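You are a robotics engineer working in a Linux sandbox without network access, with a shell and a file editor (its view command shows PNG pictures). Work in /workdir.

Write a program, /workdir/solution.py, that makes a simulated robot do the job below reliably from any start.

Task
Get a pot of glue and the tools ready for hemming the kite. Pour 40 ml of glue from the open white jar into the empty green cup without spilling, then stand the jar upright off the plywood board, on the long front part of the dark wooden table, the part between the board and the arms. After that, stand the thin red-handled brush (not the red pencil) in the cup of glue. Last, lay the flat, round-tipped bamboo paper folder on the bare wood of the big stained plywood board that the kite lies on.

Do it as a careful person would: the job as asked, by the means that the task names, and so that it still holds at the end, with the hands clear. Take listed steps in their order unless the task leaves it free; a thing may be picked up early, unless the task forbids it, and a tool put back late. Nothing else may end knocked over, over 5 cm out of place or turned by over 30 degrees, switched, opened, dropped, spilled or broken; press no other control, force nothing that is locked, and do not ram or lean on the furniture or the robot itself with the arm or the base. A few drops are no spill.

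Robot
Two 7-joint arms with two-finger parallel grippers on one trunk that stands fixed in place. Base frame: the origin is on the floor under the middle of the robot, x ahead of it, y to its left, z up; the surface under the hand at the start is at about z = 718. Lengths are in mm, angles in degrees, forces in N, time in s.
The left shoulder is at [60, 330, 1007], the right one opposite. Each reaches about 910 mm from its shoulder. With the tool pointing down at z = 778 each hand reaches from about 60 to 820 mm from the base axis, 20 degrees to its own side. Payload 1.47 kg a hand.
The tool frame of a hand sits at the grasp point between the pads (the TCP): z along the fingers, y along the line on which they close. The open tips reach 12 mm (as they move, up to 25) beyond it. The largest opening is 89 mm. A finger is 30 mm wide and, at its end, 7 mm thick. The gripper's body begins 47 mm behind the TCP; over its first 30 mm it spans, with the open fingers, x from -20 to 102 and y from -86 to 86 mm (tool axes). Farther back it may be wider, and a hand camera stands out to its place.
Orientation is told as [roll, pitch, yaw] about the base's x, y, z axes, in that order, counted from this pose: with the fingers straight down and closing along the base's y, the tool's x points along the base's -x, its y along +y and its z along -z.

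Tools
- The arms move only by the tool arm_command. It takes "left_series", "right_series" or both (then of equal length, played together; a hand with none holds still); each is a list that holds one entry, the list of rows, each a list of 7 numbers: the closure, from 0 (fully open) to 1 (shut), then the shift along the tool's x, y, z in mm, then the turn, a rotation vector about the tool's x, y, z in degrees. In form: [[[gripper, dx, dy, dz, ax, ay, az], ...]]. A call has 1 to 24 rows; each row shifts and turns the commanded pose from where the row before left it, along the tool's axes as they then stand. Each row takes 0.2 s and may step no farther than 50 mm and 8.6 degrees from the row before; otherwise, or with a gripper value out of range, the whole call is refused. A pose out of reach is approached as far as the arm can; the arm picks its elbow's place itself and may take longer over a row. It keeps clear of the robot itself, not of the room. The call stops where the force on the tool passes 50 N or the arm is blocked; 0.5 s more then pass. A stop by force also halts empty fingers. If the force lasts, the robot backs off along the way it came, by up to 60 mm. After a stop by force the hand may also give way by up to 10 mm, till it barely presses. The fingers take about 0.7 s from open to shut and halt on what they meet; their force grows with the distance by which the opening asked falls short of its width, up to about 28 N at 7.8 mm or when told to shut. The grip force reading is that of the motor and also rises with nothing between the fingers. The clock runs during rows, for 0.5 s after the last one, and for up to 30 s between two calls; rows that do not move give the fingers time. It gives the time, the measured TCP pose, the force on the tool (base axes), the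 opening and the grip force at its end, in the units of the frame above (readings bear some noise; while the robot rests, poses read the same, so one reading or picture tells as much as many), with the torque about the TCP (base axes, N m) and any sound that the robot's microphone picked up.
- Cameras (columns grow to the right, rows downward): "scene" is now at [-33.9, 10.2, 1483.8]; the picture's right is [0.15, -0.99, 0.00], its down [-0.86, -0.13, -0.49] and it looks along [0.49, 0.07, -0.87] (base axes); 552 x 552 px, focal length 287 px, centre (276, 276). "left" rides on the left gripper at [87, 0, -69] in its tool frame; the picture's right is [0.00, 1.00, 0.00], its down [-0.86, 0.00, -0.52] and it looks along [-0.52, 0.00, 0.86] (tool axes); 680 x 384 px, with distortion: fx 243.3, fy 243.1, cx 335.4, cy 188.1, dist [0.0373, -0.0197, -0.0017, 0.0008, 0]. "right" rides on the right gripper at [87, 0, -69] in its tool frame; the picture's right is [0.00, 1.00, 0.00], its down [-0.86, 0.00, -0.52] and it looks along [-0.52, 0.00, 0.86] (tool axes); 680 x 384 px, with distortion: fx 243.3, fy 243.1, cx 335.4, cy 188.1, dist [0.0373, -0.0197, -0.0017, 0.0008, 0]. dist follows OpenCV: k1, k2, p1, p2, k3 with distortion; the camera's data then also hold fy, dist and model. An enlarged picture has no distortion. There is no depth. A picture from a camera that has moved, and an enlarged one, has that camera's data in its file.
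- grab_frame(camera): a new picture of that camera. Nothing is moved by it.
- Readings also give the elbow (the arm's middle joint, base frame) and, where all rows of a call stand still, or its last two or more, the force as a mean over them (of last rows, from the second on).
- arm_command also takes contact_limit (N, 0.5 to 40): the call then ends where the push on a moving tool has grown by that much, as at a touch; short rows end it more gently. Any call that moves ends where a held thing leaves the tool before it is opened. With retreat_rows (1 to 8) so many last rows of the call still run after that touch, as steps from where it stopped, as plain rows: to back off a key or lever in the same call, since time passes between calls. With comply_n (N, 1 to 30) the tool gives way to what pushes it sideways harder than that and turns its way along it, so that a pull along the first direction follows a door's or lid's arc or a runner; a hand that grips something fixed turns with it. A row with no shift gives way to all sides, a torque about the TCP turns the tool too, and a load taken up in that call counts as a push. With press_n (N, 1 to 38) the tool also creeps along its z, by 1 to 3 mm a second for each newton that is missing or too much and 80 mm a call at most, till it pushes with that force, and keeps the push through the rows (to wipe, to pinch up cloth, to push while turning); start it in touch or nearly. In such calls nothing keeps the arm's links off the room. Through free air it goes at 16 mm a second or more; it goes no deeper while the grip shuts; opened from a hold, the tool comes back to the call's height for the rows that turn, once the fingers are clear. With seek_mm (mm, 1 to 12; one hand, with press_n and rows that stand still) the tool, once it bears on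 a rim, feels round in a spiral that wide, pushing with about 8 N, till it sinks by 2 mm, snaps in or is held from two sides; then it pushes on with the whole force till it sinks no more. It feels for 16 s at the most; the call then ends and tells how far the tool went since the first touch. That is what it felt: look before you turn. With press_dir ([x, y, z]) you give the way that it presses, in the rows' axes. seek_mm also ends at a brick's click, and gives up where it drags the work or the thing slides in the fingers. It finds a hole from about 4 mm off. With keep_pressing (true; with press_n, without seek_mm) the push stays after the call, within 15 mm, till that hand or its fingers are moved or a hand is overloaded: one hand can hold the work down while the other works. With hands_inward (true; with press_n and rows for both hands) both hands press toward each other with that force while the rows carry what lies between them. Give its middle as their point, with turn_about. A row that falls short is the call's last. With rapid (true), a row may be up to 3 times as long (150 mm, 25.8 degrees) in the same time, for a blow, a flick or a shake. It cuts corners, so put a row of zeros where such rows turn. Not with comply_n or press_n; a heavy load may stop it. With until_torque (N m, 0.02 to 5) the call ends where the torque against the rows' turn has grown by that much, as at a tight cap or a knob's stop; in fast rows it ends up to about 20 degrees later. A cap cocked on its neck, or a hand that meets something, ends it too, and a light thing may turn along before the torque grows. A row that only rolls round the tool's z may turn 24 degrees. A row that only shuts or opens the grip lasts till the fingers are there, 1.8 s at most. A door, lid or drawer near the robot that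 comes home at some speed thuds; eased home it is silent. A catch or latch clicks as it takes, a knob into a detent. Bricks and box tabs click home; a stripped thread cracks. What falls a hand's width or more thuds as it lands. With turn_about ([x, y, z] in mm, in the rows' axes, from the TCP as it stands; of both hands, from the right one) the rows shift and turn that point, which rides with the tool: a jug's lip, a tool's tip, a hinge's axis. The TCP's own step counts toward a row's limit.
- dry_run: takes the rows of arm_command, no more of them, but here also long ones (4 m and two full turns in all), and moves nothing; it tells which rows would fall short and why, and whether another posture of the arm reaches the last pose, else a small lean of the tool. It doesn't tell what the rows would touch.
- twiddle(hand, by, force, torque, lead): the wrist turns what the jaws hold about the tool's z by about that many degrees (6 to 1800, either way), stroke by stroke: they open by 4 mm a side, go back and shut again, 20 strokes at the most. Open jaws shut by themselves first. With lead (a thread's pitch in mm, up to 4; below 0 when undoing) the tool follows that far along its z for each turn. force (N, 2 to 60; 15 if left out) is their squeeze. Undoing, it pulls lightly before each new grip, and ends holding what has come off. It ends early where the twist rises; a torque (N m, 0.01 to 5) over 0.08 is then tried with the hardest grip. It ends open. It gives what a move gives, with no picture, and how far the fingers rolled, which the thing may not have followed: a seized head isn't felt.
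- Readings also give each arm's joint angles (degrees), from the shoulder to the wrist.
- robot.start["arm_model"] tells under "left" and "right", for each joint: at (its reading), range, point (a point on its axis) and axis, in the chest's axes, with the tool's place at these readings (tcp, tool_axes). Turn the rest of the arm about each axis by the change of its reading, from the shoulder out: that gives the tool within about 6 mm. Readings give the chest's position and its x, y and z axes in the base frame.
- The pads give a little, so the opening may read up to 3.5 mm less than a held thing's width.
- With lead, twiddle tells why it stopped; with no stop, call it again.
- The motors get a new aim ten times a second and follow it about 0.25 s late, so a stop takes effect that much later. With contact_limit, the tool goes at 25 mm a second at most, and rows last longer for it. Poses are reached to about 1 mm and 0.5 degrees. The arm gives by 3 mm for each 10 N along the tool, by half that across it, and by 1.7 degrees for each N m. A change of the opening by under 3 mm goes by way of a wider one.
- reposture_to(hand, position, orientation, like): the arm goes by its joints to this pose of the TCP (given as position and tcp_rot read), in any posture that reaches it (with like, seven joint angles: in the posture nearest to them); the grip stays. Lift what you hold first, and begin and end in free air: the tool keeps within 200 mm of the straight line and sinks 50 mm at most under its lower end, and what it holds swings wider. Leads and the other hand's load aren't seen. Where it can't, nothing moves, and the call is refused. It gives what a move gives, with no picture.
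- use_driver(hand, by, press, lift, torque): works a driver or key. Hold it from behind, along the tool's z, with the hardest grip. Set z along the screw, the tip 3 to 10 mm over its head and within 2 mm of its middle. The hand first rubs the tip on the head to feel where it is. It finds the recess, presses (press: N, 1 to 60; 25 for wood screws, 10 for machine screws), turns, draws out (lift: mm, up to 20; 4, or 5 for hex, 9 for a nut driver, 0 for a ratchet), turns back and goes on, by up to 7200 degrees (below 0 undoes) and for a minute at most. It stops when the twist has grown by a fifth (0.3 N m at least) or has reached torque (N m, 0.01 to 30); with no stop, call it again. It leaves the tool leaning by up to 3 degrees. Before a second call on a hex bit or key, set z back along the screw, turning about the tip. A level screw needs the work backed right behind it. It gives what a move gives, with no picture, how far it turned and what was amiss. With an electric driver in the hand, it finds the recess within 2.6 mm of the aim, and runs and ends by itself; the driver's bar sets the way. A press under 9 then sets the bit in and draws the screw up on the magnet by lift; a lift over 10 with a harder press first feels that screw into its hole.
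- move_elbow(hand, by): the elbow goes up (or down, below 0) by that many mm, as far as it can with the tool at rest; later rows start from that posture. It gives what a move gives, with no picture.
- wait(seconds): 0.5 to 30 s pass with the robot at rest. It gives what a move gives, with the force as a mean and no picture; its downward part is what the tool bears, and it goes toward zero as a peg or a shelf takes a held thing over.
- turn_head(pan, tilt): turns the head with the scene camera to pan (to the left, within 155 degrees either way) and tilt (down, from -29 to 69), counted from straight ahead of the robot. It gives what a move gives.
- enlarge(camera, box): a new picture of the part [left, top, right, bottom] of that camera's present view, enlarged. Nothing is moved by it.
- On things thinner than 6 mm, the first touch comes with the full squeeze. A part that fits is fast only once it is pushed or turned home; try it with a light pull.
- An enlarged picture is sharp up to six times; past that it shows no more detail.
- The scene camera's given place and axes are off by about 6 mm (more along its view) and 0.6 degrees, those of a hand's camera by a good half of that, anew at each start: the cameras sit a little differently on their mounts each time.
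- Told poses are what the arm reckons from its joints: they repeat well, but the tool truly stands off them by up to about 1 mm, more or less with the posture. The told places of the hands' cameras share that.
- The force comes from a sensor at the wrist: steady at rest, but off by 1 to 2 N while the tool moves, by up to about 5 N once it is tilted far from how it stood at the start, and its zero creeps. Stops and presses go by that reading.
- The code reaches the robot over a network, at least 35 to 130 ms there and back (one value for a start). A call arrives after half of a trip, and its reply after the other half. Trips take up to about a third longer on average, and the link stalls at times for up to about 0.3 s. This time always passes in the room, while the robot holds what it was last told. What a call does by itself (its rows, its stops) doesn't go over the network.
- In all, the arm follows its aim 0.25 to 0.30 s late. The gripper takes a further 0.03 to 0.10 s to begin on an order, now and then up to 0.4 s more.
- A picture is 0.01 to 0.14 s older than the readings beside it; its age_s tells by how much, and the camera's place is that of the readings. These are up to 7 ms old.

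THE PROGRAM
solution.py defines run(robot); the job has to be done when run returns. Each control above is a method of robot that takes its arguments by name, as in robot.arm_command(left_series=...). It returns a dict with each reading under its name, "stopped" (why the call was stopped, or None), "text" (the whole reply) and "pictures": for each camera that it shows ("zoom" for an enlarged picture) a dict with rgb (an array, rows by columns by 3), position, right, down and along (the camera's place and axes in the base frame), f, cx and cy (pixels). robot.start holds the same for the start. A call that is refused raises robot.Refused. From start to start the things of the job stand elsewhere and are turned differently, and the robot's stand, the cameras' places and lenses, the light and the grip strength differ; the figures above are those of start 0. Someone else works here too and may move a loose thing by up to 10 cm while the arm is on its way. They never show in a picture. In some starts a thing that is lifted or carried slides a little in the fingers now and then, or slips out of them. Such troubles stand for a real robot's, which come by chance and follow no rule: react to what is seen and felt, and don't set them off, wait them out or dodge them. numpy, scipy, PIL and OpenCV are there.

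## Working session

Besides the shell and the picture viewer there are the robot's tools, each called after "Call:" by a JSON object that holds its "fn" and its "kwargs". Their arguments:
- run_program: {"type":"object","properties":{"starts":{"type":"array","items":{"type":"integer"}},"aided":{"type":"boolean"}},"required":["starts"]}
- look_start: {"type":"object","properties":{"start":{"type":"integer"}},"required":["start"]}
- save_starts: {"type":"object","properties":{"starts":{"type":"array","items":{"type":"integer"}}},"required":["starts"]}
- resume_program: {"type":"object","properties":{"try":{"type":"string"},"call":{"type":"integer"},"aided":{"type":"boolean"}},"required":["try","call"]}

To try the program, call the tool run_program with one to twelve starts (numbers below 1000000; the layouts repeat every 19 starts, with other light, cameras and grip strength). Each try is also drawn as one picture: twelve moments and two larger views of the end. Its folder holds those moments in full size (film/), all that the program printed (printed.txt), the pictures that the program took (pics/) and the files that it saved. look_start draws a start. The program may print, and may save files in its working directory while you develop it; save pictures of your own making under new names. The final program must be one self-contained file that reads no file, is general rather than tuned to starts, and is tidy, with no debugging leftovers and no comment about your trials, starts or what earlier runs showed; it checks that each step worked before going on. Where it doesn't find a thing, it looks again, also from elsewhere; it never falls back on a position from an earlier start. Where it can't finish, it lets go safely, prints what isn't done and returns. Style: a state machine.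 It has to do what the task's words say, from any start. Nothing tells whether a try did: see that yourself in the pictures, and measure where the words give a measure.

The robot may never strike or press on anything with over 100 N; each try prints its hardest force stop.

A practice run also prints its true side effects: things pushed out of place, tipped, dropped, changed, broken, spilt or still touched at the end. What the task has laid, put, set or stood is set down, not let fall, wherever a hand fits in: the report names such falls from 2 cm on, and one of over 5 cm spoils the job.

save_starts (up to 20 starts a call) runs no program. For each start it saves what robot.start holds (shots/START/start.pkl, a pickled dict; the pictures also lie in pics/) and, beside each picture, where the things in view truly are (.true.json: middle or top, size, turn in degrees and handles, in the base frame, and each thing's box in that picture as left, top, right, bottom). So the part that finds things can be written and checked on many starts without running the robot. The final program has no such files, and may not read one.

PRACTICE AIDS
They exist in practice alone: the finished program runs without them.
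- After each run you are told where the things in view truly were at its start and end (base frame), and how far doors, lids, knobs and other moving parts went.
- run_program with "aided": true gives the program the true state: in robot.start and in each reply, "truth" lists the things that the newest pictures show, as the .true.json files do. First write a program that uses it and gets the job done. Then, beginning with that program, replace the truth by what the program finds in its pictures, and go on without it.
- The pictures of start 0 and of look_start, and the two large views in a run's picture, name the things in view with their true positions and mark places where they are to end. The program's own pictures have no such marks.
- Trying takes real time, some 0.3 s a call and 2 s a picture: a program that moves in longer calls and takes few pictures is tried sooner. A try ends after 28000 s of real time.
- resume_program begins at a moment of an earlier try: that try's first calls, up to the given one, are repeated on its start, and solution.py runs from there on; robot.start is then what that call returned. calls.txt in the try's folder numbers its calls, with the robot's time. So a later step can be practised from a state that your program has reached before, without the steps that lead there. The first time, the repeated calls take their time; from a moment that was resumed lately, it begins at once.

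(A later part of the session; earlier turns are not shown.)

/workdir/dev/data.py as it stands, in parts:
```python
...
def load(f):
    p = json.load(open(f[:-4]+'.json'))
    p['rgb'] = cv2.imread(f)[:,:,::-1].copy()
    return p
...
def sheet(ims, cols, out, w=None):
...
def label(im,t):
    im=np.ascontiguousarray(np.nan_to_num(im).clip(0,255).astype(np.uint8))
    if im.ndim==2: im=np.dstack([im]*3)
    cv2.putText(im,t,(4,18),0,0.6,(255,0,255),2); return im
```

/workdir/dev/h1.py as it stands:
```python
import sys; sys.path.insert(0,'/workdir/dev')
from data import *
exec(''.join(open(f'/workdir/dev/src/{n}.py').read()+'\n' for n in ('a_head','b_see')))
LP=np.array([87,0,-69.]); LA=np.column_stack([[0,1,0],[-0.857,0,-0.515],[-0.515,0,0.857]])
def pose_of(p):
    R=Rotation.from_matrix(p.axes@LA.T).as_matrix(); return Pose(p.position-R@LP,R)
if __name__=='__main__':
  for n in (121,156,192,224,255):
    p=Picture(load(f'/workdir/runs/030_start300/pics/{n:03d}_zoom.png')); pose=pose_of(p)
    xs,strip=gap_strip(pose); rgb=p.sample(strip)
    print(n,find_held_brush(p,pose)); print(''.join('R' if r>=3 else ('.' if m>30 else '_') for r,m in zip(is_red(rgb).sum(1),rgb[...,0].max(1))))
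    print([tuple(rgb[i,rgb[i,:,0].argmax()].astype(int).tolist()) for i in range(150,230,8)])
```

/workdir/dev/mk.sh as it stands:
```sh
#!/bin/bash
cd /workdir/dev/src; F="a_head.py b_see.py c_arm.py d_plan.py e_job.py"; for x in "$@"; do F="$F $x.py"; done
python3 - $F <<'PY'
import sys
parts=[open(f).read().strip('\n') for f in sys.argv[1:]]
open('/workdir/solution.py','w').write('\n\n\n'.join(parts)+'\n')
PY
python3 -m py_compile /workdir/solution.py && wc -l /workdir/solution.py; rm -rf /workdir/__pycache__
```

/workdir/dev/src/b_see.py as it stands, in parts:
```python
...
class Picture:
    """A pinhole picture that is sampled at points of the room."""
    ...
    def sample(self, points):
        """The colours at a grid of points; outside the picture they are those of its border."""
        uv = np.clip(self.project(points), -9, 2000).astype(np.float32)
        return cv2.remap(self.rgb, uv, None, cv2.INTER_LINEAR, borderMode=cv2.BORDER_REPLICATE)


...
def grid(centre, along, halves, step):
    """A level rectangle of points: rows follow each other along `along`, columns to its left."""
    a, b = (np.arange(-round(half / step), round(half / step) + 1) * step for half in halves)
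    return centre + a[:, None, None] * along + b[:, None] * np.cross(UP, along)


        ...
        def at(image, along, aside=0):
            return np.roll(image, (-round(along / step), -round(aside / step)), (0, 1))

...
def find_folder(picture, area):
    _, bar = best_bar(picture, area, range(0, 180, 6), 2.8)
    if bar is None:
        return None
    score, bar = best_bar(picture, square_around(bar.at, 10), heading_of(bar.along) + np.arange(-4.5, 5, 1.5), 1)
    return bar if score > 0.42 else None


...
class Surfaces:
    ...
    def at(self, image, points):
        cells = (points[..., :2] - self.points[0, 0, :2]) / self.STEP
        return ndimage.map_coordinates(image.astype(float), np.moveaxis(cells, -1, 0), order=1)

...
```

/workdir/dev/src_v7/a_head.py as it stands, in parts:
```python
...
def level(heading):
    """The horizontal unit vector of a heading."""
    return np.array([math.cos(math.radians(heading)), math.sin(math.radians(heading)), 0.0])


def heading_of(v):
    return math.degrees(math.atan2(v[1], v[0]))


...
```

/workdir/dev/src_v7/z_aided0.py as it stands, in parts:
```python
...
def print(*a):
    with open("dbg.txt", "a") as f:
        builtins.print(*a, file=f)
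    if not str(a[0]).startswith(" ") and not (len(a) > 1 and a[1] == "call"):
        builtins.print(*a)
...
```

View /tmp/map.png

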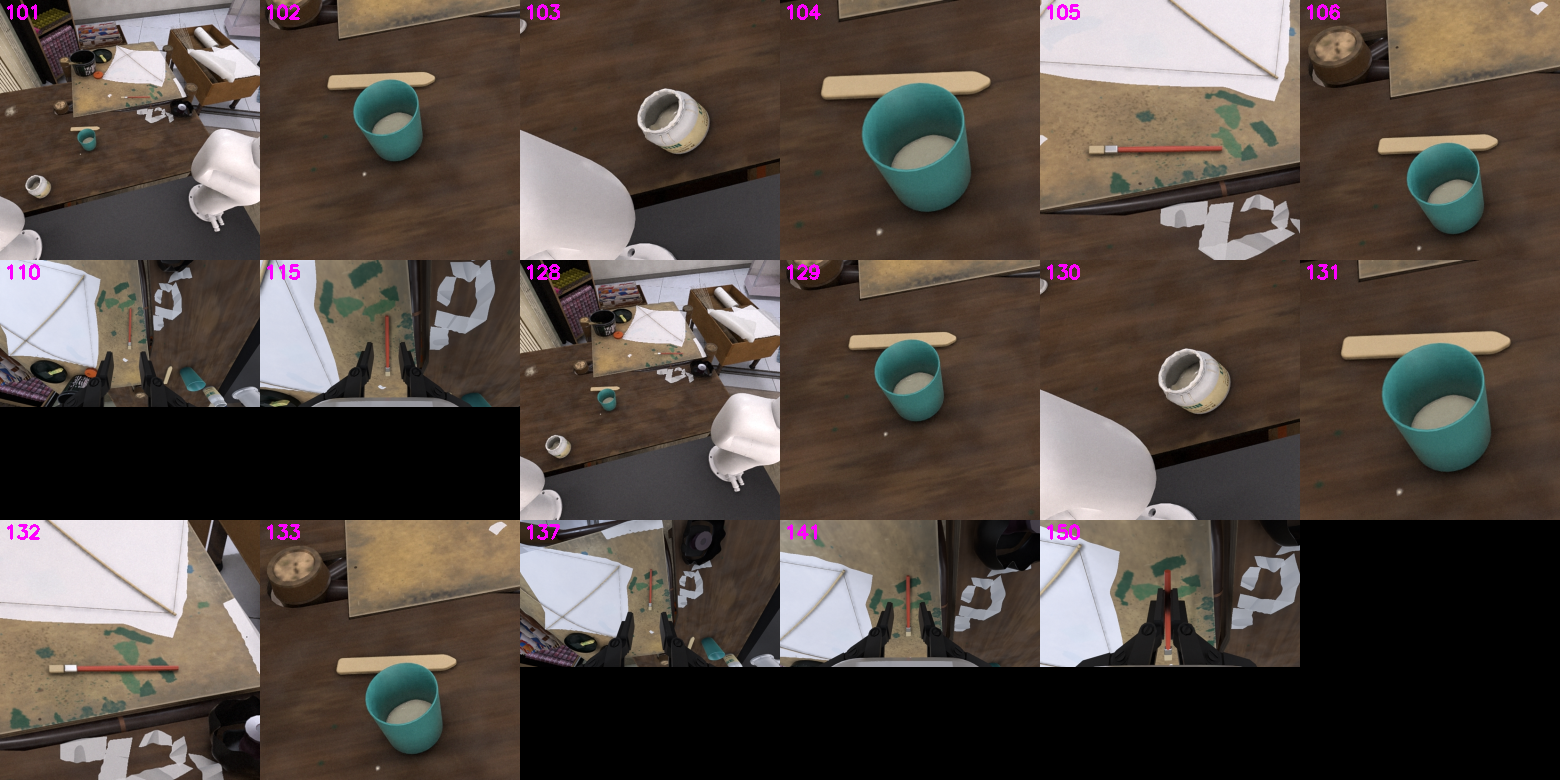

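Call:
{"fn": "run_program", "kwargs": {"starts": [412,413,414,415,416,417,418,419,420,421,422,423]}}

```text
start 412: the program ran to its end; ended at 167 s after 155 calls; force stops 0; side effects: none; picture: runs/045_start412/film.png
truly, at the start (base frame, mm): glue jar middle [817.0, -54.0, 766.0], turned -58.0 degrees; rinse cup middle [519.0, -26.0, 761.0], turned 38.0 degrees; bench front leaf top [375.0, 47.0, 718.0], turned -90.0 degrees; glue brush middle [636.0, -218.0, 723.0], turned -79.0 degrees; bamboo paper folder middle [344.0, -85.0, 721.0], turned 57.0 degrees; plywood work board top [910.0, -230.0, 720.0], turned -90.0 degrees; paper offcut middle [490.0, -337.0, 720.0], its own corners [[468.0, -298.0, 718.0], [478.0, -350.0, 722.0], [507.0, -380.0, 718.0], [499.0, -276.0, 718.0]], 100% lying open; paper offcut middle [522.0, -303.0, 719.0], its own corners [[500.0, -273.0, 718.0], [469.0, -296.0, 718.0], [558.0, -336.0, 718.0], [555.0, -303.0, 718.0]], 100% lying open; paper offcut middle [485.0, -408.0, 720.0], its own corners [[449.0, -394.0, 718.0], [460.0, -420.0, 718.0], [494.0, -423.0, 721.0], [518.0, -395.0, 718.0]], 100% lying open; paper offcut middle [552.0, -270.0, 719.0], its own corners [[532.0, -257.0, 723.0], [535.0, -294.0, 719.0], [567.0, -305.0, 718.0], [568.0, -246.0, 718.0]], 100% lying open; paper offcut middle [523.0, -385.0, 720.0], its own corners [[502.0, -377.0, 719.0], [507.0, -387.0, 719.0], [545.0, -400.0, 718.0], [531.0, -378.0, 718.0]], 100% lying open; paper offcut middle [547.0, -364.0, 720.0], its own corners [[542.0, -339.0, 718.0], [533.0, -380.0, 718.0], [558.0, -373.0, 720.0], [559.0, -353.0, 718.0]], 100% lying open; line spool middle [505.0, -478.0, 738.0], turned -70.0 degrees
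truly, at the end (base frame, mm): glue jar middle [323.0, 159.0, 764.0], turned -5.0 degrees; rinse cup middle [519.0, -26.0, 761.0], turned 38.0 degrees; bench front leaf top [375.0, 47.0, 718.0], turned -90.0 degrees; glue brush middle [509.0, -4.0, 793.0], turned -63.0 degrees; bamboo paper folder middle [698.0, -237.0, 723.0], turned 60.0 degrees; plywood work board top [910.0, -230.0, 720.0], turned -90.0 degrees; clothes peg middle [495.0, 590.0, 723.0], turned -70.0 degrees; thread spool middle [485.0, 520.0, 739.0], turned -90.0 degrees; clothes peg middle [570.0, 600.0, 723.0], turned -20.0 degrees; line spool middle [505.0, -478.0, 738.0], turned -70.0 degrees; small open bag middle [505.0, -478.0, 734.0]; pencil middle [630.0, 540.0, 722.0], turned -2.0 degrees
All done; the level of the glue in the cup reads 40 ml.

start 413: the program ran to its end; ended at 187 s after 150 calls; force stops 0; side effects: none; picture: runs/045_start413/film.png
truly, at the start (base frame, mm): glue jar middle [750.0, -33.0, 766.0], turned 152.0 degrees; rinse cup middle [325.0, -9.0, 761.0], turned 15.0 degrees; bench front leaf top [375.0, 47.0, 718.0], turned -90.0 degrees; glue brush middle [626.0, -157.0, 723.0], turned 81.0 degrees; bamboo paper folder middle [230.0, -267.0, 721.0], turned 78.0 degrees; plywood work board top [910.0, -230.0, 720.0], turned -90.0 degrees; paper offcut middle [490.0, -337.0, 720.0], its own corners [[468.0, -298.0, 718.0], [478.0, -350.0, 722.0], [507.0, -380.0, 718.0], [499.0, -276.0, 718.0]], 100% lying open; paper offcut middle [522.0, -303.0, 719.0], its own corners [[500.0, -273.0, 718.0], [469.0, -296.0, 718.0], [558.0, -336.0, 718.0], [555.0, -303.0, 718.0]], 100% lying open; paper offcut middle [552.0, -270.0, 719.0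], its own corners [[532.0, -257.0, 723.0], [535.0, -294.0, 719.0], [567.0, -305.0, 718.0], [568.0, -246.0, 718.0]], 100% lying open; paper offcut middle [547.0, -364.0, 720.0], its own corners [[542.0, -339.0, 718.0], [533.0, -380.0, 718.0], [558.0, -373.0, 720.0], [559.0, -353.0, 718.0]], 100% lying open; paper offcut middle [523.0, -385.0, 720.0], its own corners [[502.0, -377.0, 719.0], [507.0, -387.0, 719.0], [545.0, -400.0, 718.0], [531.0, -378.0, 718.0]], 100% lying open; paper offcut middle [485.0, -408.0, 720.0], its own corners [[449.0, -394.0, 718.0], [460.0, -420.0, 718.0], [494.0, -423.0, 721.0], [518.0, -395.0, 718.0]], 100% lying open; line spool middle [505.0, -478.0, 738.0], turned -70.0 degrees; small open bag middle [505.0, -478.0, 734.0]
truly, at the end (base frame, mm): glue jar middle [292.0, 222.0, 764.0], turned -120.0 degrees; rinse cup middle [325.0, -9.0, 761.0], turned 15.0 degrees; bench front leaf top [375.0, 47.0, 718.0], turned -90.0 degrees; glue brush middle [313.0, 13.0, 793.0], turned -63.0 degrees; bamboo paper folder middle [690.0, -25.0, 723.0], turned 60.0 degrees; plywood work board top [910.0, -230.0, 720.0], turned -90.0 degrees; clothes peg middle [495.0, 590.0, 723.0], turned -70.0 degrees; thread spool middle [485.0, 520.0, 739.0], turned -90.0 degrees; clothes peg middle [570.0, 600.0, 723.0], turned -20.0 degrees; line spool middle [505.0, -478.0, 738.0], turned -70.0 degrees; small open bag middle [505.0, -478.0, 734.0]; pencil middle [630.0, 540.0, 722.0], turned -2.0 degrees
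All done; the level of the glue in the cup reads 39 ml.

start 414: the program ran to its end; ended at 200 s after 177 calls; force stops 0; side effects: none; picture: runs/045_start414/film.png
truly, at the start (base frame, mm): glue jar middle [817.0, -54.0, 766.0], turned -58.0 degrees; rinse cup middle [555.0, -23.0, 761.0], turned 66.0 degrees; bench front leaf top [375.0, 47.0, 718.0], turned -90.0 degrees; glue brush middle [682.0, 33.0, 723.0], turned -80.0 degrees; bamboo paper folder middle [280.0, -97.0, 721.0], turned 22.0 degrees; plywood work board top [910.0, -230.0, 720.0], turned -90.0 degrees; paper offcut middle [490.0, -337.0, 720.0], its own corners [[468.0, -298.0, 718.0], [478.0, -350.0, 722.0], [507.0, -380.0, 718.0], [499.0, -276.0, 718.0]], 100% lying open; paper offcut middle [522.0, -303.0, 719.0], its own corners [[500.0, -273.0, 718.0], [469.0, -296.0, 718.0], [558.0, -336.0, 718.0], [555.0, -303.0, 718.0]], 100% lying open; paper offcut middle [552.0, -270.0, 719.0], its own corners [[532.0, -257.0, 723.0], [535.0, -294.0, 719.0], [567.0, -305.0, 718.0], [568.0, -246.0, 718.0]], 100% lying open
truly, at the end (base frame, mm): glue jar middle [387.0, 160.0, 764.0], turned -2.0 degrees; rinse cup middle [555.0, -23.0, 761.0], turned 66.0 degrees; bench front leaf top [375.0, 47.0, 718.0], turned -90.0 degrees; glue brush middle [574.0, -7.0, 793.0], turned -137.0 degrees; bamboo paper folder middle [673.0, -258.0, 723.0], turned 90.0 degrees; plywood work board top [910.0, -230.0, 720.0], turned -90.0 degrees; clothes peg middle [495.0, 590.0, 723.0], turned -70.0 degrees; thread spool middle [485.0, 520.0, 739.0], turned -90.0 degrees; clothes peg middle [570.0, 600.0, 723.0], turned -20.0 degrees; line spool middle [505.0, -478.0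, 738.0], turned -70.0 degrees; small open bag middle [505.0, -478.0, 734.0]; pencil middle [630.0, 540.0, 722.0], turned -2.0 degrees
TAKE_FOLDER: the fingers did not close on the folder
All done; the level of the glue in the cup reads 42 ml.

start 415: the program ran to its end; ended at 255 s after 229 calls; force stops 0; side effects: none; picture: runs/045_start415/film.png
truly, at the start (base frame, mm): glue jar middle [725.0, -66.0, 766.0], turned 5.0 degrees; rinse cup middle [330.0, -37.0, 761.0], turned -4.0 degrees; bench front leaf top [375.0, -3.0, 718.0], turned -90.0 degrees; glue brush middle [718.0, -416.0, 724.0], turned 93.0 degrees; bamboo paper folder middle [334.0, -262.0, 721.0], turned -159.0 degrees; plywood work board top [910.0, -280.0, 720.0], turned -90.0 degrees; thread spool middle [485.0, 470.0, 739.0], turned -90.0 degrees; clothes peg middle [495.0, 540.0, 723.0], turned -70.0 degrees
truly, at the end (base frame, mm): glue jar middle [257.0, 223.0, 764.0], turned 94.0 degrees; rinse cup middle [330.0, -37.0, 761.0], turned -4.0 degrees; bench front leaf top [375.0, -3.0, 718.0], turned -90.0 degrees; glue brush middle [315.0, -17.0, 793.0], turned -59.0 degrees; bamboo paper folder middle [694.0, -61.0, 723.0], turned -120.0 degrees; plywood work board top [910.0, -280.0, 720.0], turned -90.0 degrees; line spool middle [505.0, -528.0, 738.0], turned -70.0 degrees; small open bag middle [505.0, -528.0, 734.0]; clothes peg middle [495.0, 540.0, 723.0], turned -70.0 degrees; thread spool middle [485.0, 470.0, 739.0], turned -90.0 degrees; clothes peg middle [570.0, 550.0, 723.0], turned -20.0 degrees; paper offcut middle [485.0, -458.0, 720.0], its own corners [[449.0, -444.0, 718.0], [460.0, -470.0, 718.0], [494.0, -473.0, 721.0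], [518.0, -445.0, 718.0]], 100% lying open; paper offcut middle [523.0, -435.0, 720.0], its own corners [[502.0, -427.0, 719.0], [507.0, -437.0, 719.0], [545.0, -450.0, 718.0], [531.0, -428.0, 718.0]], 100% lying open
BRING_JAR: the jar has slid in the fingers
BRING_JAR: the jar has slid in the fingers
All done; the level of the glue in the cup reads 40 ml.

start 416: the program ran to its end; ended at 173 s after 159 calls; force stops 0; side effects: none; picture: runs/045_start416/film.png
truly, at the start (base frame, mm): glue jar middle [710.0, -26.0, 766.0], turned 178.0 degrees; rinse cup middle [492.0, 14.0, 761.0], turned 155.0 degrees; bench front leaf top [375.0, 48.0, 718.0], turned -90.0 degrees; glue brush middle [630.0, -94.0, 723.0], turned 103.0 degrees; bamboo paper folder middle [338.0, -137.0, 721.0], turned 117.0 degrees; plywood work board top [910.0, -230.0, 720.0], turned -90.0 degrees; paper offcut middle [490.0, -337.0, 720.0], its own corners [[468.0, -298.0, 718.0], [478.0, -350.0, 722.0], [507.0, -380.0, 718.0], [499.0, -276.0, 718.0]], 100% lying open; paper offcut middle [522.0, -303.0, 719.0], its own corners [[500.0, -273.0, 718.0], [469.0, -295.0, 718.0], [558.0, -336.0, 718.0], [555.0, -303.0, 718.0]], 100% lying open; paper offcut middle [552.0, -270.0, 719.0], its own corners [[532.0, -257.0, 723.0], [535.0, -294.0, 719.0], [567.0, -305.0, 718.0], [568.0, -245.0, 718.0]], 100% lying open
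truly, at the end (base frame, mm): glue jar middle [354.0, 221.0, 764.0], turned -150.0 degrees; rinse cup middle [492.0, 14.0, 761.0], turned 155.0 degrees; bench front leaf top [375.0, 48.0, 718.0], turned -90.0 degrees; glue brush middle [473.0, 29.0, 793.0], turned -38.0 degrees; bamboo paper folder middle [689.0, -248.0, 723.0], turned 60.0 degrees; plywood work board top [910.0, -230.0, 720.0], turned -90.0 degrees; clothes peg middle [495.0, 590.0, 723.0], turned -70.0 degrees; thread spool middle [485.0, 520.0, 739.0], turned -90.0 degrees; clothes peg middle [570.0, 600.0, 723.0], turned -20.0 degrees; line spool middle [505.0, -478.0, 738.0], turned -70.0 degrees; small open bag middle [505.0, -478.0, 734.0]; pencil middle [630.0, 540.0, 722.0], turned -2.0 degrees
All done; the level of the glue in the cup reads 46 ml.

start 417: the program ran to its end; ended at 244 s after 198 calls; force stops 0; side effects: none; picture: runs/045_start417/film.png
truly, at the start (base frame, mm): glue jar middle [740.0, 35.0, 766.0], turned 17.0 degrees; rinse cup middle [369.0, 70.0, 761.0], turned 175.0 degrees; bench front leaf top [375.0, 97.0, 718.0], turned -90.0 degrees; glue brush middle [657.0, 13.0, 723.0], turned 92.0 degrees; bamboo paper folder middle [494.0, -65.0, 721.0], turned 86.0 degrees; plywood work board top [910.0, -180.0, 720.0], turned -90.0 degrees; paper offcut middle [490.0, -287.0, 720.0], its own corners [[468.0, -248.0, 718.0], [478.0, -300.0, 722.0], [507.0, -330.0, 718.0], [499.0, -226.0, 718.0]], 100% lying open; paper offcut middle [522.0, -253.0, 719.0], its own corners [[500.0, -223.0, 718.0], [469.0, -246.0, 718.0], [558.0, -286.0, 718.0], [555.0, -253.0, 718.0]], 100% lying open; paper offcut middle [552.0, -220.0, 719.0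], its own corners [[532.0, -207.0, 723.0], [535.0, -244.0, 719.0], [567.0, -255.0, 718.0], [568.0, -196.0, 718.0]], 100% lying open
truly, at the end (base frame, mm): glue jar middle [414.0, 257.0, 764.0], turned 93.0 degrees; rinse cup middle [369.0, 70.0, 761.0], turned 175.0 degrees; glue brush middle [355.0, 90.0, 793.0], turned -59.0 degrees; bamboo paper folder middle [698.0, 26.0, 723.0], turned 60.0 degrees; plywood work board top [910.0, -180.0, 720.0], turned -90.0 degrees; thread spool middle [485.0, 570.0, 739.0], turned -90.0 degrees; clothes peg middle [495.0, 640.0, 723.0], turned -70.0 degrees; clothes peg middle [570.0, 650.0, 723.0], turned -20.0 degrees; line spool middle [505.0, -428.0, 738.0], turned -70.0 degrees; pencil middle [630.0, 590.0, 722.0], turned -2.0 degrees; small open bag middle [505.0, -428.0, 734.0]
TAKE_BRUSH: the brush has left the fingers
RECOVER: the right arm was stopped: stopped in row 1 (right hand): the held thing left the tool; the commanded pose is now the measured one
BRING_BRUSH: the right arm was stopped: stopped in row 17 (right hand): the held thing left the tool; the commanded pose is now the measured one
All done; the level of the glue in the cup reads 41 ml.

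start 418: the program ran to its end; ended at 192 s after 172 calls; force stops 0; side effects: none; picture: runs/045_start418/film.png
truly, at the start (base frame, mm): glue jar middle [719.0, 20.0, 766.0], turned 116.0 degrees; rinse cup middle [528.0, 60.0, 761.0], turned 35.0 degrees; bench front leaf top [375.0, 97.0, 718.0], turned -90.0 degrees; glue brush middle [677.0, -250.0, 723.0], turned -84.0 degrees; bamboo paper folder middle [487.0, -126.0, 721.0], turned -5.0 degrees; plywood work board top [910.0, -180.0, 720.0], turned -90.0 degrees; paper offcut middle [490.0, -287.0, 720.0], its own corners [[468.0, -248.0, 718.0], [478.0, -300.0, 722.0], [507.0, -330.0, 718.0], [499.0, -226.0, 718.0]], 100% lying open; paper offcut middle [522.0, -253.0, 719.0], its own corners [[500.0, -223.0, 718.0], [469.0, -246.0, 718.0], [558.0, -286.0, 718.0], [555.0, -253.0, 718.0]], 100% lying open; paper offcut middle [552.0, -220.0, 719.0], its own corners [[532.0, -207.0, 723.0], [535.0, -244.0, 719.0], [567.0, -255.0, 718.0], [568.0, -196.0, 718.0]], 100% lying open; paper offcut middle [485.0, -358.0, 720.0], its own corners [[449.0, -344.0, 718.0], [460.0, -370.0, 718.0], [494.0, -373.0, 721.0], [518.0, -345.0, 718.0]], 100% lying open; paper offcut middle [523.0, -335.0, 720.0], its own corners [[502.0, -327.0, 719.0], [507.0, -337.0, 719.0], [545.0, -350.0, 718.0], [531.0, -328.0, 718.0]], 100% lying open; paper offcut middle [547.0, -314.0, 720.0], its own corners [[542.0, -289.0, 718.0], [533.0, -330.0, 718.0], [558.0, -323.0, 720.0], [559.0, -303.0, 718.0]], 100% lying open; line spool middle [505.0, -428.0, 738.0], turned -70.0 degrees; small open bag middle [505.0, -428.0, 734.0]
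truly, at the end (base frame, mm): glue jar middle [387.0, 259.0, 764.0], turned 143.0 degrees; rinse cup middle [528.0, 60.0, 761.0], turned 35.0 degrees; bench front leaf top [375.0, 97.0, 718.0], turned -90.0 degrees; glue brush middle [511.0, 78.0, 793.0], turned -50.0 degrees; bamboo paper folder middle [674.0, -187.0, 723.0], turned 90.0 degrees; plywood work board top [910.0, -180.0, 720.0], turned -90.0 degrees; thread spool middle [485.0, 570.0, 739.0], turned -90.0 degrees; clothes peg middle [495.0, 640.0, 723.0], turned -70.0 degrees; clothes peg middle [570.0, 650.0, 723.0], turned -20.0 degrees; pencil middle [630.0, 590.0, 722.0], turned -2.0 degrees; line spool middle [505.0, -428.0, 738.0], turned -70.0 degrees; small open bag middle [505.0, -428.0, 734.0]
TAKE_FOLDER: the folder has moved
All done; the level of the glue in the cup reads 43 ml.

start 419: the program ran to its end; ended at 221 s after 205 calls; force stops 0; side effects: none; picture: runs/045_start419/film.png
truly, at the start (base frame, mm): glue jar middle [721.0, -94.0, 766.0], turned -94.0 degrees; rinse cup middle [510.0, -57.0, 761.0], turned 20.0 degrees; bench front leaf top [375.0, -3.0, 718.0], turned -90.0 degrees; glue brush middle [627.0, -349.0, 723.0], turned 93.0 degrees; bamboo paper folder middle [341.0, -164.0, 721.0], turned -176.0 degrees; plywood work board top [910.0, -280.0, 720.0], turned -90.0 degrees; paper offcut middle [490.0, -387.0, 720.0], its own corners [[468.0, -348.0, 718.0], [478.0, -400.0, 722.0], [507.0, -430.0, 718.0], [499.0, -326.0, 718.0]], 100% lying open; paper offcut middle [522.0, -353.0, 719.0], its own corners [[500.0, -323.0, 718.0], [469.0, -346.0, 718.0], [558.0, -386.0, 718.0], [555.0, -353.0, 718.0]], 100% lying open
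truly, at the end (base frame, mm): glue jar middle [321.0, 131.0, 764.0], turned -48.0 degrees; rinse cup middle [510.0, -57.0, 761.0], turned 20.0 degrees; bench front leaf top [375.0, -3.0, 718.0], turned -90.0 degrees; glue brush middle [512.0, -33.0, 793.0], turned -95.0 degrees; bamboo paper folder middle [654.0, -137.0, 723.0], turned -90.0 degrees; plywood work board top [910.0, -280.0, 720.0], turned -90.0 degrees; line spool middle [505.0, -528.0, 738.0], turned -70.0 degrees; small open bag middle [505.0, -528.0, 734.0]; clothes peg middle [495.0, 540.0, 723.0], turned -70.0 degrees; thread spool middle [485.0, 470.0, 739.0], turned -90.0 degrees; clothes peg middle [570.0, 550.0, 723.0], turned -20.0 degrees; paper offcut middle [485.0, -458.0, 720.0], its own corners [[449.0, -444.0, 718.0], [460.0, -470.0, 718.0], [494.0, -473.0, 721.0], [518.0, -445.0, 718.0]], 100% lying open; paper offcut middle [523.0, -435.0, 720.0], its own corners [[502.0, -427.0, 719.0], [507.0, -437.0, 719.0], [545.0, -450.0, 718.0], [531.0, -428.0, 718.0]], 100% lying open
LAY_FOLDER: the right arm was stopped: stopped in row 18 (right hand): the held thing left the tool; the commanded pose is now the measured one
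LAY_FOLDER: the right arm was stopped: stopped in row 2 (right hand): the held thing left the tool; the commanded pose is now the measured one
All done; the level of the glue in the cup reads 44 ml.

start 420: the program ran to its end; ended at 167 s after 164 calls; force stops 0; side effects: none; picture: runs/045_start420/film.png
truly, at the start (base frame, mm): glue jar middle [728.0, -95.0, 766.0], turned 167.0 degrees; rinse cup middle [564.0, -68.0, 761.0], turned -145.0 degrees; bench front leaf top [375.0, -3.0, 718.0], turned -90.0 degrees; glue brush middle [694.0, -446.0, 723.0], turned 90.0 degrees; bamboo paper folder middle [465.0, -119.0, 721.0], turned -82.0 degrees; plywood work board top [910.0, -280.0, 720.0], turned -90.0 degrees; thread spool middle [485.0, 470.0, 739.0], turned -90.0 degrees; paper offcut middle [490.0, -387.0, 720.0], its own corners [[468.0, -348.0, 718.0], [478.0, -400.0, 722.0], [507.0, -430.0, 718.0], [499.0, -326.0, 718.0]], 100% lying open; clothes peg middle [495.0, 540.0, 723.0], turned -70.0 degrees; paper offcut middle [522.0, -353.0, 719.0], its own corners [[500.0, -323.0, 718.0], [469.0, -346.0, 718.0], [558.0, -386.0, 718.0], [555.0, -353.0, 718.0]], 100% lying open; paper offcut middle [552.0, -320.0, 719.0], its own corners [[532.0, -307.0, 723.0], [535.0, -344.0, 719.0], [567.0, -355.0, 718.0], [568.0, -296.0, 718.0]], 100% lying open; paper offcut middle [485.0, -458.0, 720.0], its own corners [[449.0, -444.0, 718.0], [460.0, -470.0, 718.0], [494.0, -473.0, 721.0], [518.0, -445.0, 718.0]], 100% lying open
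truly, at the end (base frame, mm): glue jar middle [418.0, 125.0, 764.0], turned -165.0 degrees; rinse cup middle [564.0, -68.0, 761.0], turned -145.0 degrees; bench front leaf top [375.0, -3.0, 718.0], turned -90.0 degrees; glue brush middle [577.0, -47.0, 793.0], turned -115.0 degrees; bamboo paper folder middle [673.0, -323.0, 723.0], turned -90.0 degrees; plywood work board top [910.0, -280.0, 720.0], turned -90.0 degrees; line spool middle [505.0, -528.0, 738.0], turned -70.0 degrees; small open bag middle [505.0, -528.0, 734.0]; clothes peg middle [495.0, 540.0, 723.0], turned -70.0 degrees; thread spool middle [485.0, 470.0, 739.0], turned -90.0 degrees; clothes peg middle [570.0, 550.0, 723.0], turned -20.0 degrees; paper offcut middle [485.0, -458.0, 720.0], its own corners [[449.0, -444.0, 718.0], [460.0, -470.0, 718.0], [494.0, -473.0, 721.0], [518.0, -445.0, 718.0]], 100% lying open; paper offcut middle [523.0, -435.0, 720.0], its own corners [[502.0, -427.0, 719.0], [507.0, -437.0, 719.0], [545.0, -450.0, 718.0], [531.0, -428.0, 718.0]], 100% lying open
All done; the level of the glue in the cup reads 45 ml.

start 421: the program ran to its end; ended at 176 s after 155 calls; force stops 0; side effects: none; picture: runs/045_start421/film.png
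truly, at the start (base frame, mm): glue jar middle [808.0, 20.0, 766.0], turned 102.0 degrees; rinse cup middle [417.0, 80.0, 761.0], turned 58.0 degrees; bench front leaf top [375.0, 97.0, 718.0], turned -90.0 degrees; glue brush middle [661.0, -213.0, 723.0], turned 78.0 degrees; bamboo paper folder middle [511.0, 93.0, 721.0], turned -101.0 degrees; plywood work board top [910.0, -180.0, 720.0], turned -90.0 degrees; paper offcut middle [490.0, -287.0, 720.0], its own corners [[468.0, -248.0, 718.0], [478.0, -300.0, 722.0], [507.0, -330.0, 718.0], [499.0, -226.0, 718.0]], 100% lying open; paper offcut middle [522.0, -253.0, 719.0], its own corners [[500.0, -223.0, 718.0], [469.0, -246.0, 718.0], [558.0, -286.0, 718.0], [555.0, -253.0, 718.0]], 100% lying open; paper offcut middle [552.0, -220.0, 719.0], its own corners [[532.0, -207.0, 723.0], [535.0, -244.0, 719.0], [567.0, -255.0, 718.0], [568.0, -196.0, 718.0]], 100% lying open; paper offcut middle [485.0, -358.0, 720.0], its own corners [[449.0, -344.0, 718.0], [460.0, -370.0, 718.0], [494.0, -373.0, 721.0], [518.0, -345.0, 718.0]], 100% lying open; paper offcut middle [523.0, -335.0, 720.0], its own corners [[502.0, -327.0, 719.0], [507.0, -337.0, 719.0], [545.0, -350.0, 718.0], [531.0, -328.0, 718.0]], 100% lying open; paper offcut middle [547.0, -314.0, 720.0], its own corners [[542.0, -289.0, 718.0], [533.0, -330.0, 718.0], [558.0, -323.0, 720.0], [559.0, -303.0, 718.0]], 100% lying open; line spool middle [505.0, -428.0, 738.0], turned -70.0 degrees; small open bag middle [505.0, -428.0, 734.0]
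truly, at the end (base frame, mm): glue jar middle [257.0, 290.0, 764.0], turned 154.0 degrees; rinse cup middle [417.0, 80.0, 761.0], turned 58.0 degrees; bench front leaf top [375.0, 97.0, 718.0], turned -90.0 degrees; glue brush middle [393.0, 87.0, 793.0], turned -25.0 degrees; bamboo paper folder middle [674.0, -62.0, 723.0], turned -90.0 degrees; plywood work board top [910.0, -180.0, 720.0], turned -90.0 degrees; thread spool middle [485.0, 570.0, 739.0], turned -90.0 degrees; clothes peg middle [495.0, 640.0, 723.0], turned -70.0 degrees; clothes peg middle [570.0, 650.0, 723.0], turned -20.0 degrees; pencil middle [630.0, 590.0, 722.0], turned -2.0 degrees; line spool middle [505.0, -428.0, 738.0], turned -70.0 degrees; small open bag middle [505.0, -428.0, 734.0]
All done; the level of the glue in the cup reads 36 ml.

start 422: the program ran to its end; ended at 166 s after 155 calls; force stops 0; side effects: none; picture: runs/045_start422/film.png
truly, at the start (base frame, mm): glue jar middle [703.0, -32.0, 766.0], turned 21.0 degrees; rinse cup middle [528.0, 18.0, 761.0], turned -101.0 degrees; bench front leaf top [375.0, 47.0, 718.0], turned -90.0 degrees; glue brush middle [673.0, -248.0, 723.0], turned -85.0 degrees; bamboo paper folder middle [378.0, -330.0, 721.0], turned -99.0 degrees; plywood work board top [910.0, -230.0, 720.0], turned -90.0 degrees; paper offcut middle [490.0, -337.0, 720.0], its own corners [[468.0, -298.0, 718.0], [478.0, -350.0, 722.0], [507.0, -380.0, 718.0], [499.0, -276.0, 718.0]], 100% lying open; paper offcut middle [522.0, -303.0, 719.0], its own corners [[500.0, -273.0, 718.0], [469.0, -296.0, 718.0], [558.0, -336.0, 718.0], [555.0, -303.0, 718.0]], 100% lying open; paper offcut middle [552.0, -270.0,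 719.0], its own corners [[532.0, -257.0, 723.0], [535.0, -294.0, 719.0], [567.0, -305.0, 718.0], [568.0, -246.0, 718.0]], 100% lying open; paper offcut middle [485.0, -408.0, 720.0], its own corners [[449.0, -394.0, 718.0], [460.0, -420.0, 718.0], [494.0, -423.0, 721.0], [518.0, -395.0, 718.0]], 100% lying open; paper offcut middle [523.0, -385.0, 720.0], its own corners [[502.0, -377.0, 719.0], [507.0, -387.0, 719.0], [545.0, -400.0, 718.0], [531.0, -378.0, 718.0]], 100% lying open; paper offcut middle [547.0, -364.0, 720.0], its own corners [[542.0, -339.0, 718.0], [533.0, -380.0, 718.0], [558.0, -373.0, 720.0], [559.0, -353.0, 718.0]], 100% lying open; line spool middle [505.0, -478.0, 738.0], turned -70.0 degrees; small open bag middle [505.0, -478.0, 734.0]
truly, at the end (base frame, mm): glue jar middle [387.0, 221.0, 764.0], turned 56.0 degrees; rinse cup middle [528.0, 18.0, 761.0], turned -101.0 degrees; bench front leaf top [375.0, 47.0, 718.0], turned -90.0 degrees; glue brush middle [518.0, 40.0, 794.0], turned -61.0 degrees; bamboo paper folder middle [694.0, -21.0, 723.0], turned -120.0 degrees; plywood work board top [910.0, -230.0, 720.0], turned -90.0 degrees; clothes peg middle [495.0, 590.0, 723.0], turned -70.0 degrees; thread spool middle [485.0, 520.0, 739.0], turned -90.0 degrees; clothes peg middle [570.0, 600.0, 723.0], turned -20.0 degrees; line spool middle [505.0, -478.0, 738.0], turned -70.0 degrees; small open bag middle [505.0, -478.0, 734.0]; pencil middle [630.0, 540.0, 722.0], turned -2.0 degrees
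All done; the level of the glue in the cup reads 38 ml.

start 423: the program ran to its end; ended at 199 s after 180 calls; force stops 0; side effects: none; picture: runs/045_start423/film.png
truly, at the start (base frame, mm): glue jar middle [817.0, -54.0, 766.0], turned -58.0 degrees; rinse cup middle [557.0, -12.0, 761.0], turned -158.0 degrees; bench front leaf top [375.0, 47.0, 718.0], turned -90.0 degrees; glue brush middle [695.0, -368.0, 723.0], turned -69.0 degrees; bamboo paper folder middle [369.0, 30.0, 721.0], turned -177.0 degrees; plywood work board top [910.0, -230.0, 720.0], turned -90.0 degrees
truly, at the end (base frame, mm): glue jar middle [449.0, 220.0, 764.0], turned -28.0 degrees; rinse cup middle [557.0, -12.0, 761.0], turned -158.0 degrees; bench front leaf top [375.0, 47.0, 718.0], turned -90.0 degrees; glue brush middle [564.0, 11.0, 793.0], turned -105.0 degrees; bamboo paper folder middle [690.0, -247.0, 723.0], turned -120.0 degrees; plywood work board top [910.0, -230.0, 720.0], turned -90.0 degrees; clothes peg middle [495.0, 590.0, 723.0], turned -70.0 degrees; thread spool middle [485.0, 520.0, 739.0], turned -90.0 degrees; clothes peg middle [570.0, 600.0, 723.0], turned -20.0 degrees; line spool middle [505.0, -478.0, 738.0], turned -70.0 degrees; small open bag middle [505.0, -478.0, 734.0]; pencil middle [630.0, 540.0, 722.0], turned -2.0 degrees
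TAKE_FOLDER: the fingers did not close on the folder
All done; the level of the glue in the cup reads 43 ml.
```

```bash
cd /workdir; python3 dev/drops3.py '045_*'; cat > dev/k6.py <<'EOF'
import sys; sys.path.insert(0,'/workdir/dev')
from h1 import *
ims=[]
for d in sorted(sum((glob.glob('/workdir/runs/'+a) for a in sys.argv[1:]),[])):
    fs=sorted(glob.glob(d+'/pics/*_scene.png'))
    n=int(os.path.basename(fs[-1])[:3]); p=Picture(load(d+f'/pics/{n+1:03d}_zoom.png'))
    im=p.sample(grid(np.array([560,-60,718.]),level(0),(370,450),2.25))[::-1,::-1]
    ims.append(label(im*min(2,100/np.median(im[...,0])),d[-3:]))
sheet(ims,4,'/tmp/map2.png')
EOF
python3 dev/k6.py '045_*'
```

```text
(no output)
```

View /tmp/map.png

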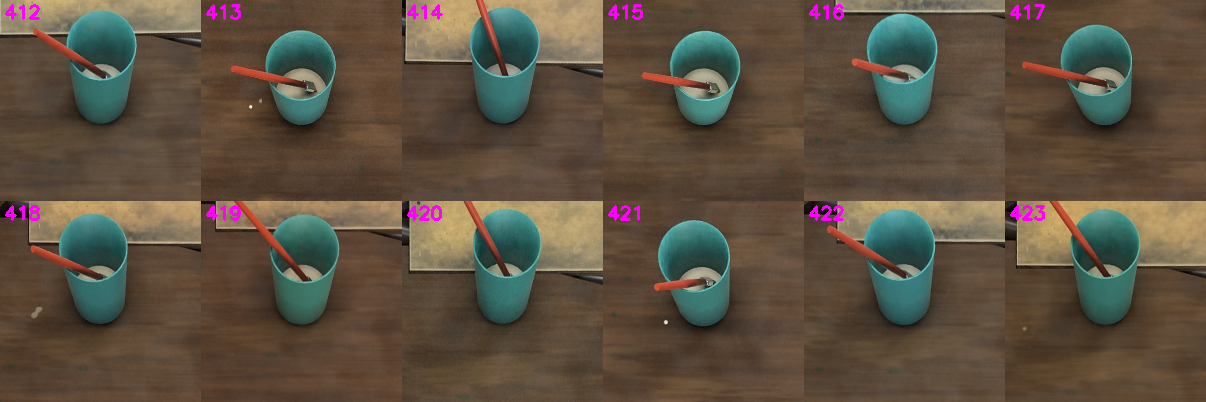

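View /tmp/map2.png

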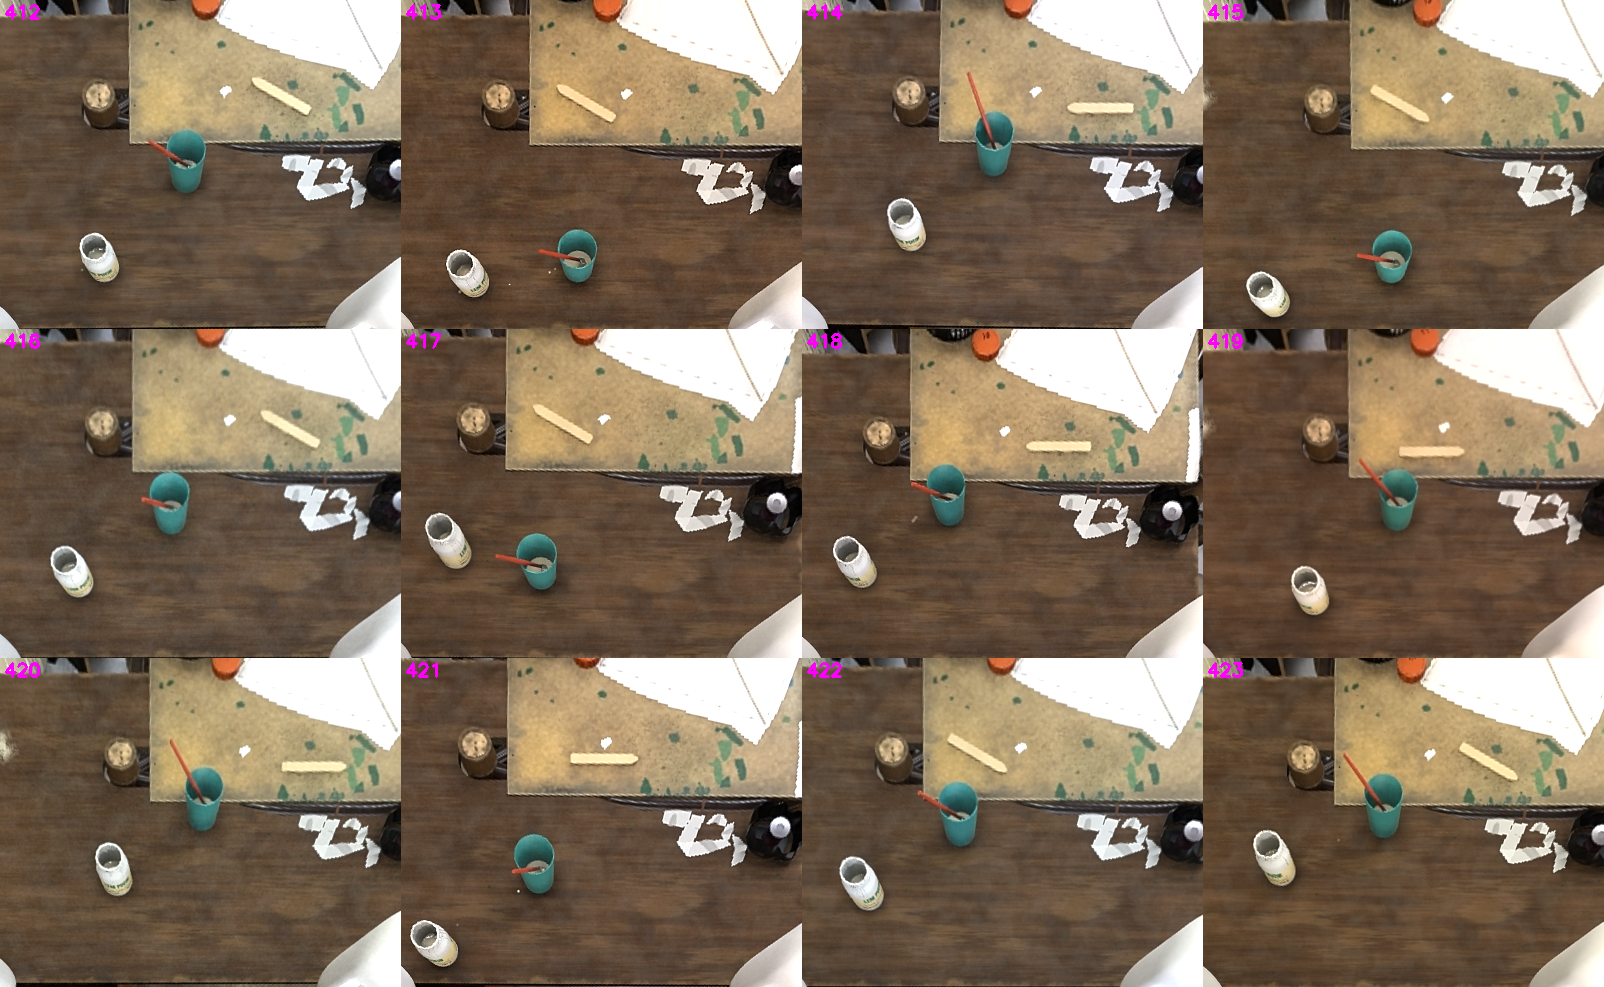

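```bash
cd /workdir; python3 - <<'EOF'
import sys; sys.path.insert(0,'/workdir/dev')
from h1 import *
for n in (414,423):
    d=f'/workdir/runs/045_start{n}'
    for f in sorted(glob.glob(d+'/pics/*_zoom.png')):
        k=int(os.path.basename(f)[:3])
        if k<135: continue
        p=Picture(load(f))
        if p.position[2]<1300:
            t=find_folder(p,np.array([[195,-350,718.],[560,250,718.]]))
            if t is not None: print(n,k,'camera z',round(p.position[2]),t.at.round(),round(heading_of(t.along)))
EOF
dev/mk.sh z_log z_exp7
```

```text
414 150 camera z 1030 [277. -95. 725.] 23
414 154 camera z 857 [274. -96. 725.] 23
414 173 camera z 1031 [270. -36. 725.] 6
414 178 camera z 857 [267. -37. 725.] 6
423 153 camera z 1030 [375.  29. 725.] 3
423 157 camera z 857 [374.  30. 725.] 3
423 176 camera z 1031 [331. -17. 725.] 3
423 181 camera z 858 [329. -17. 725.] 3
1821 /workdir/solution.py
```

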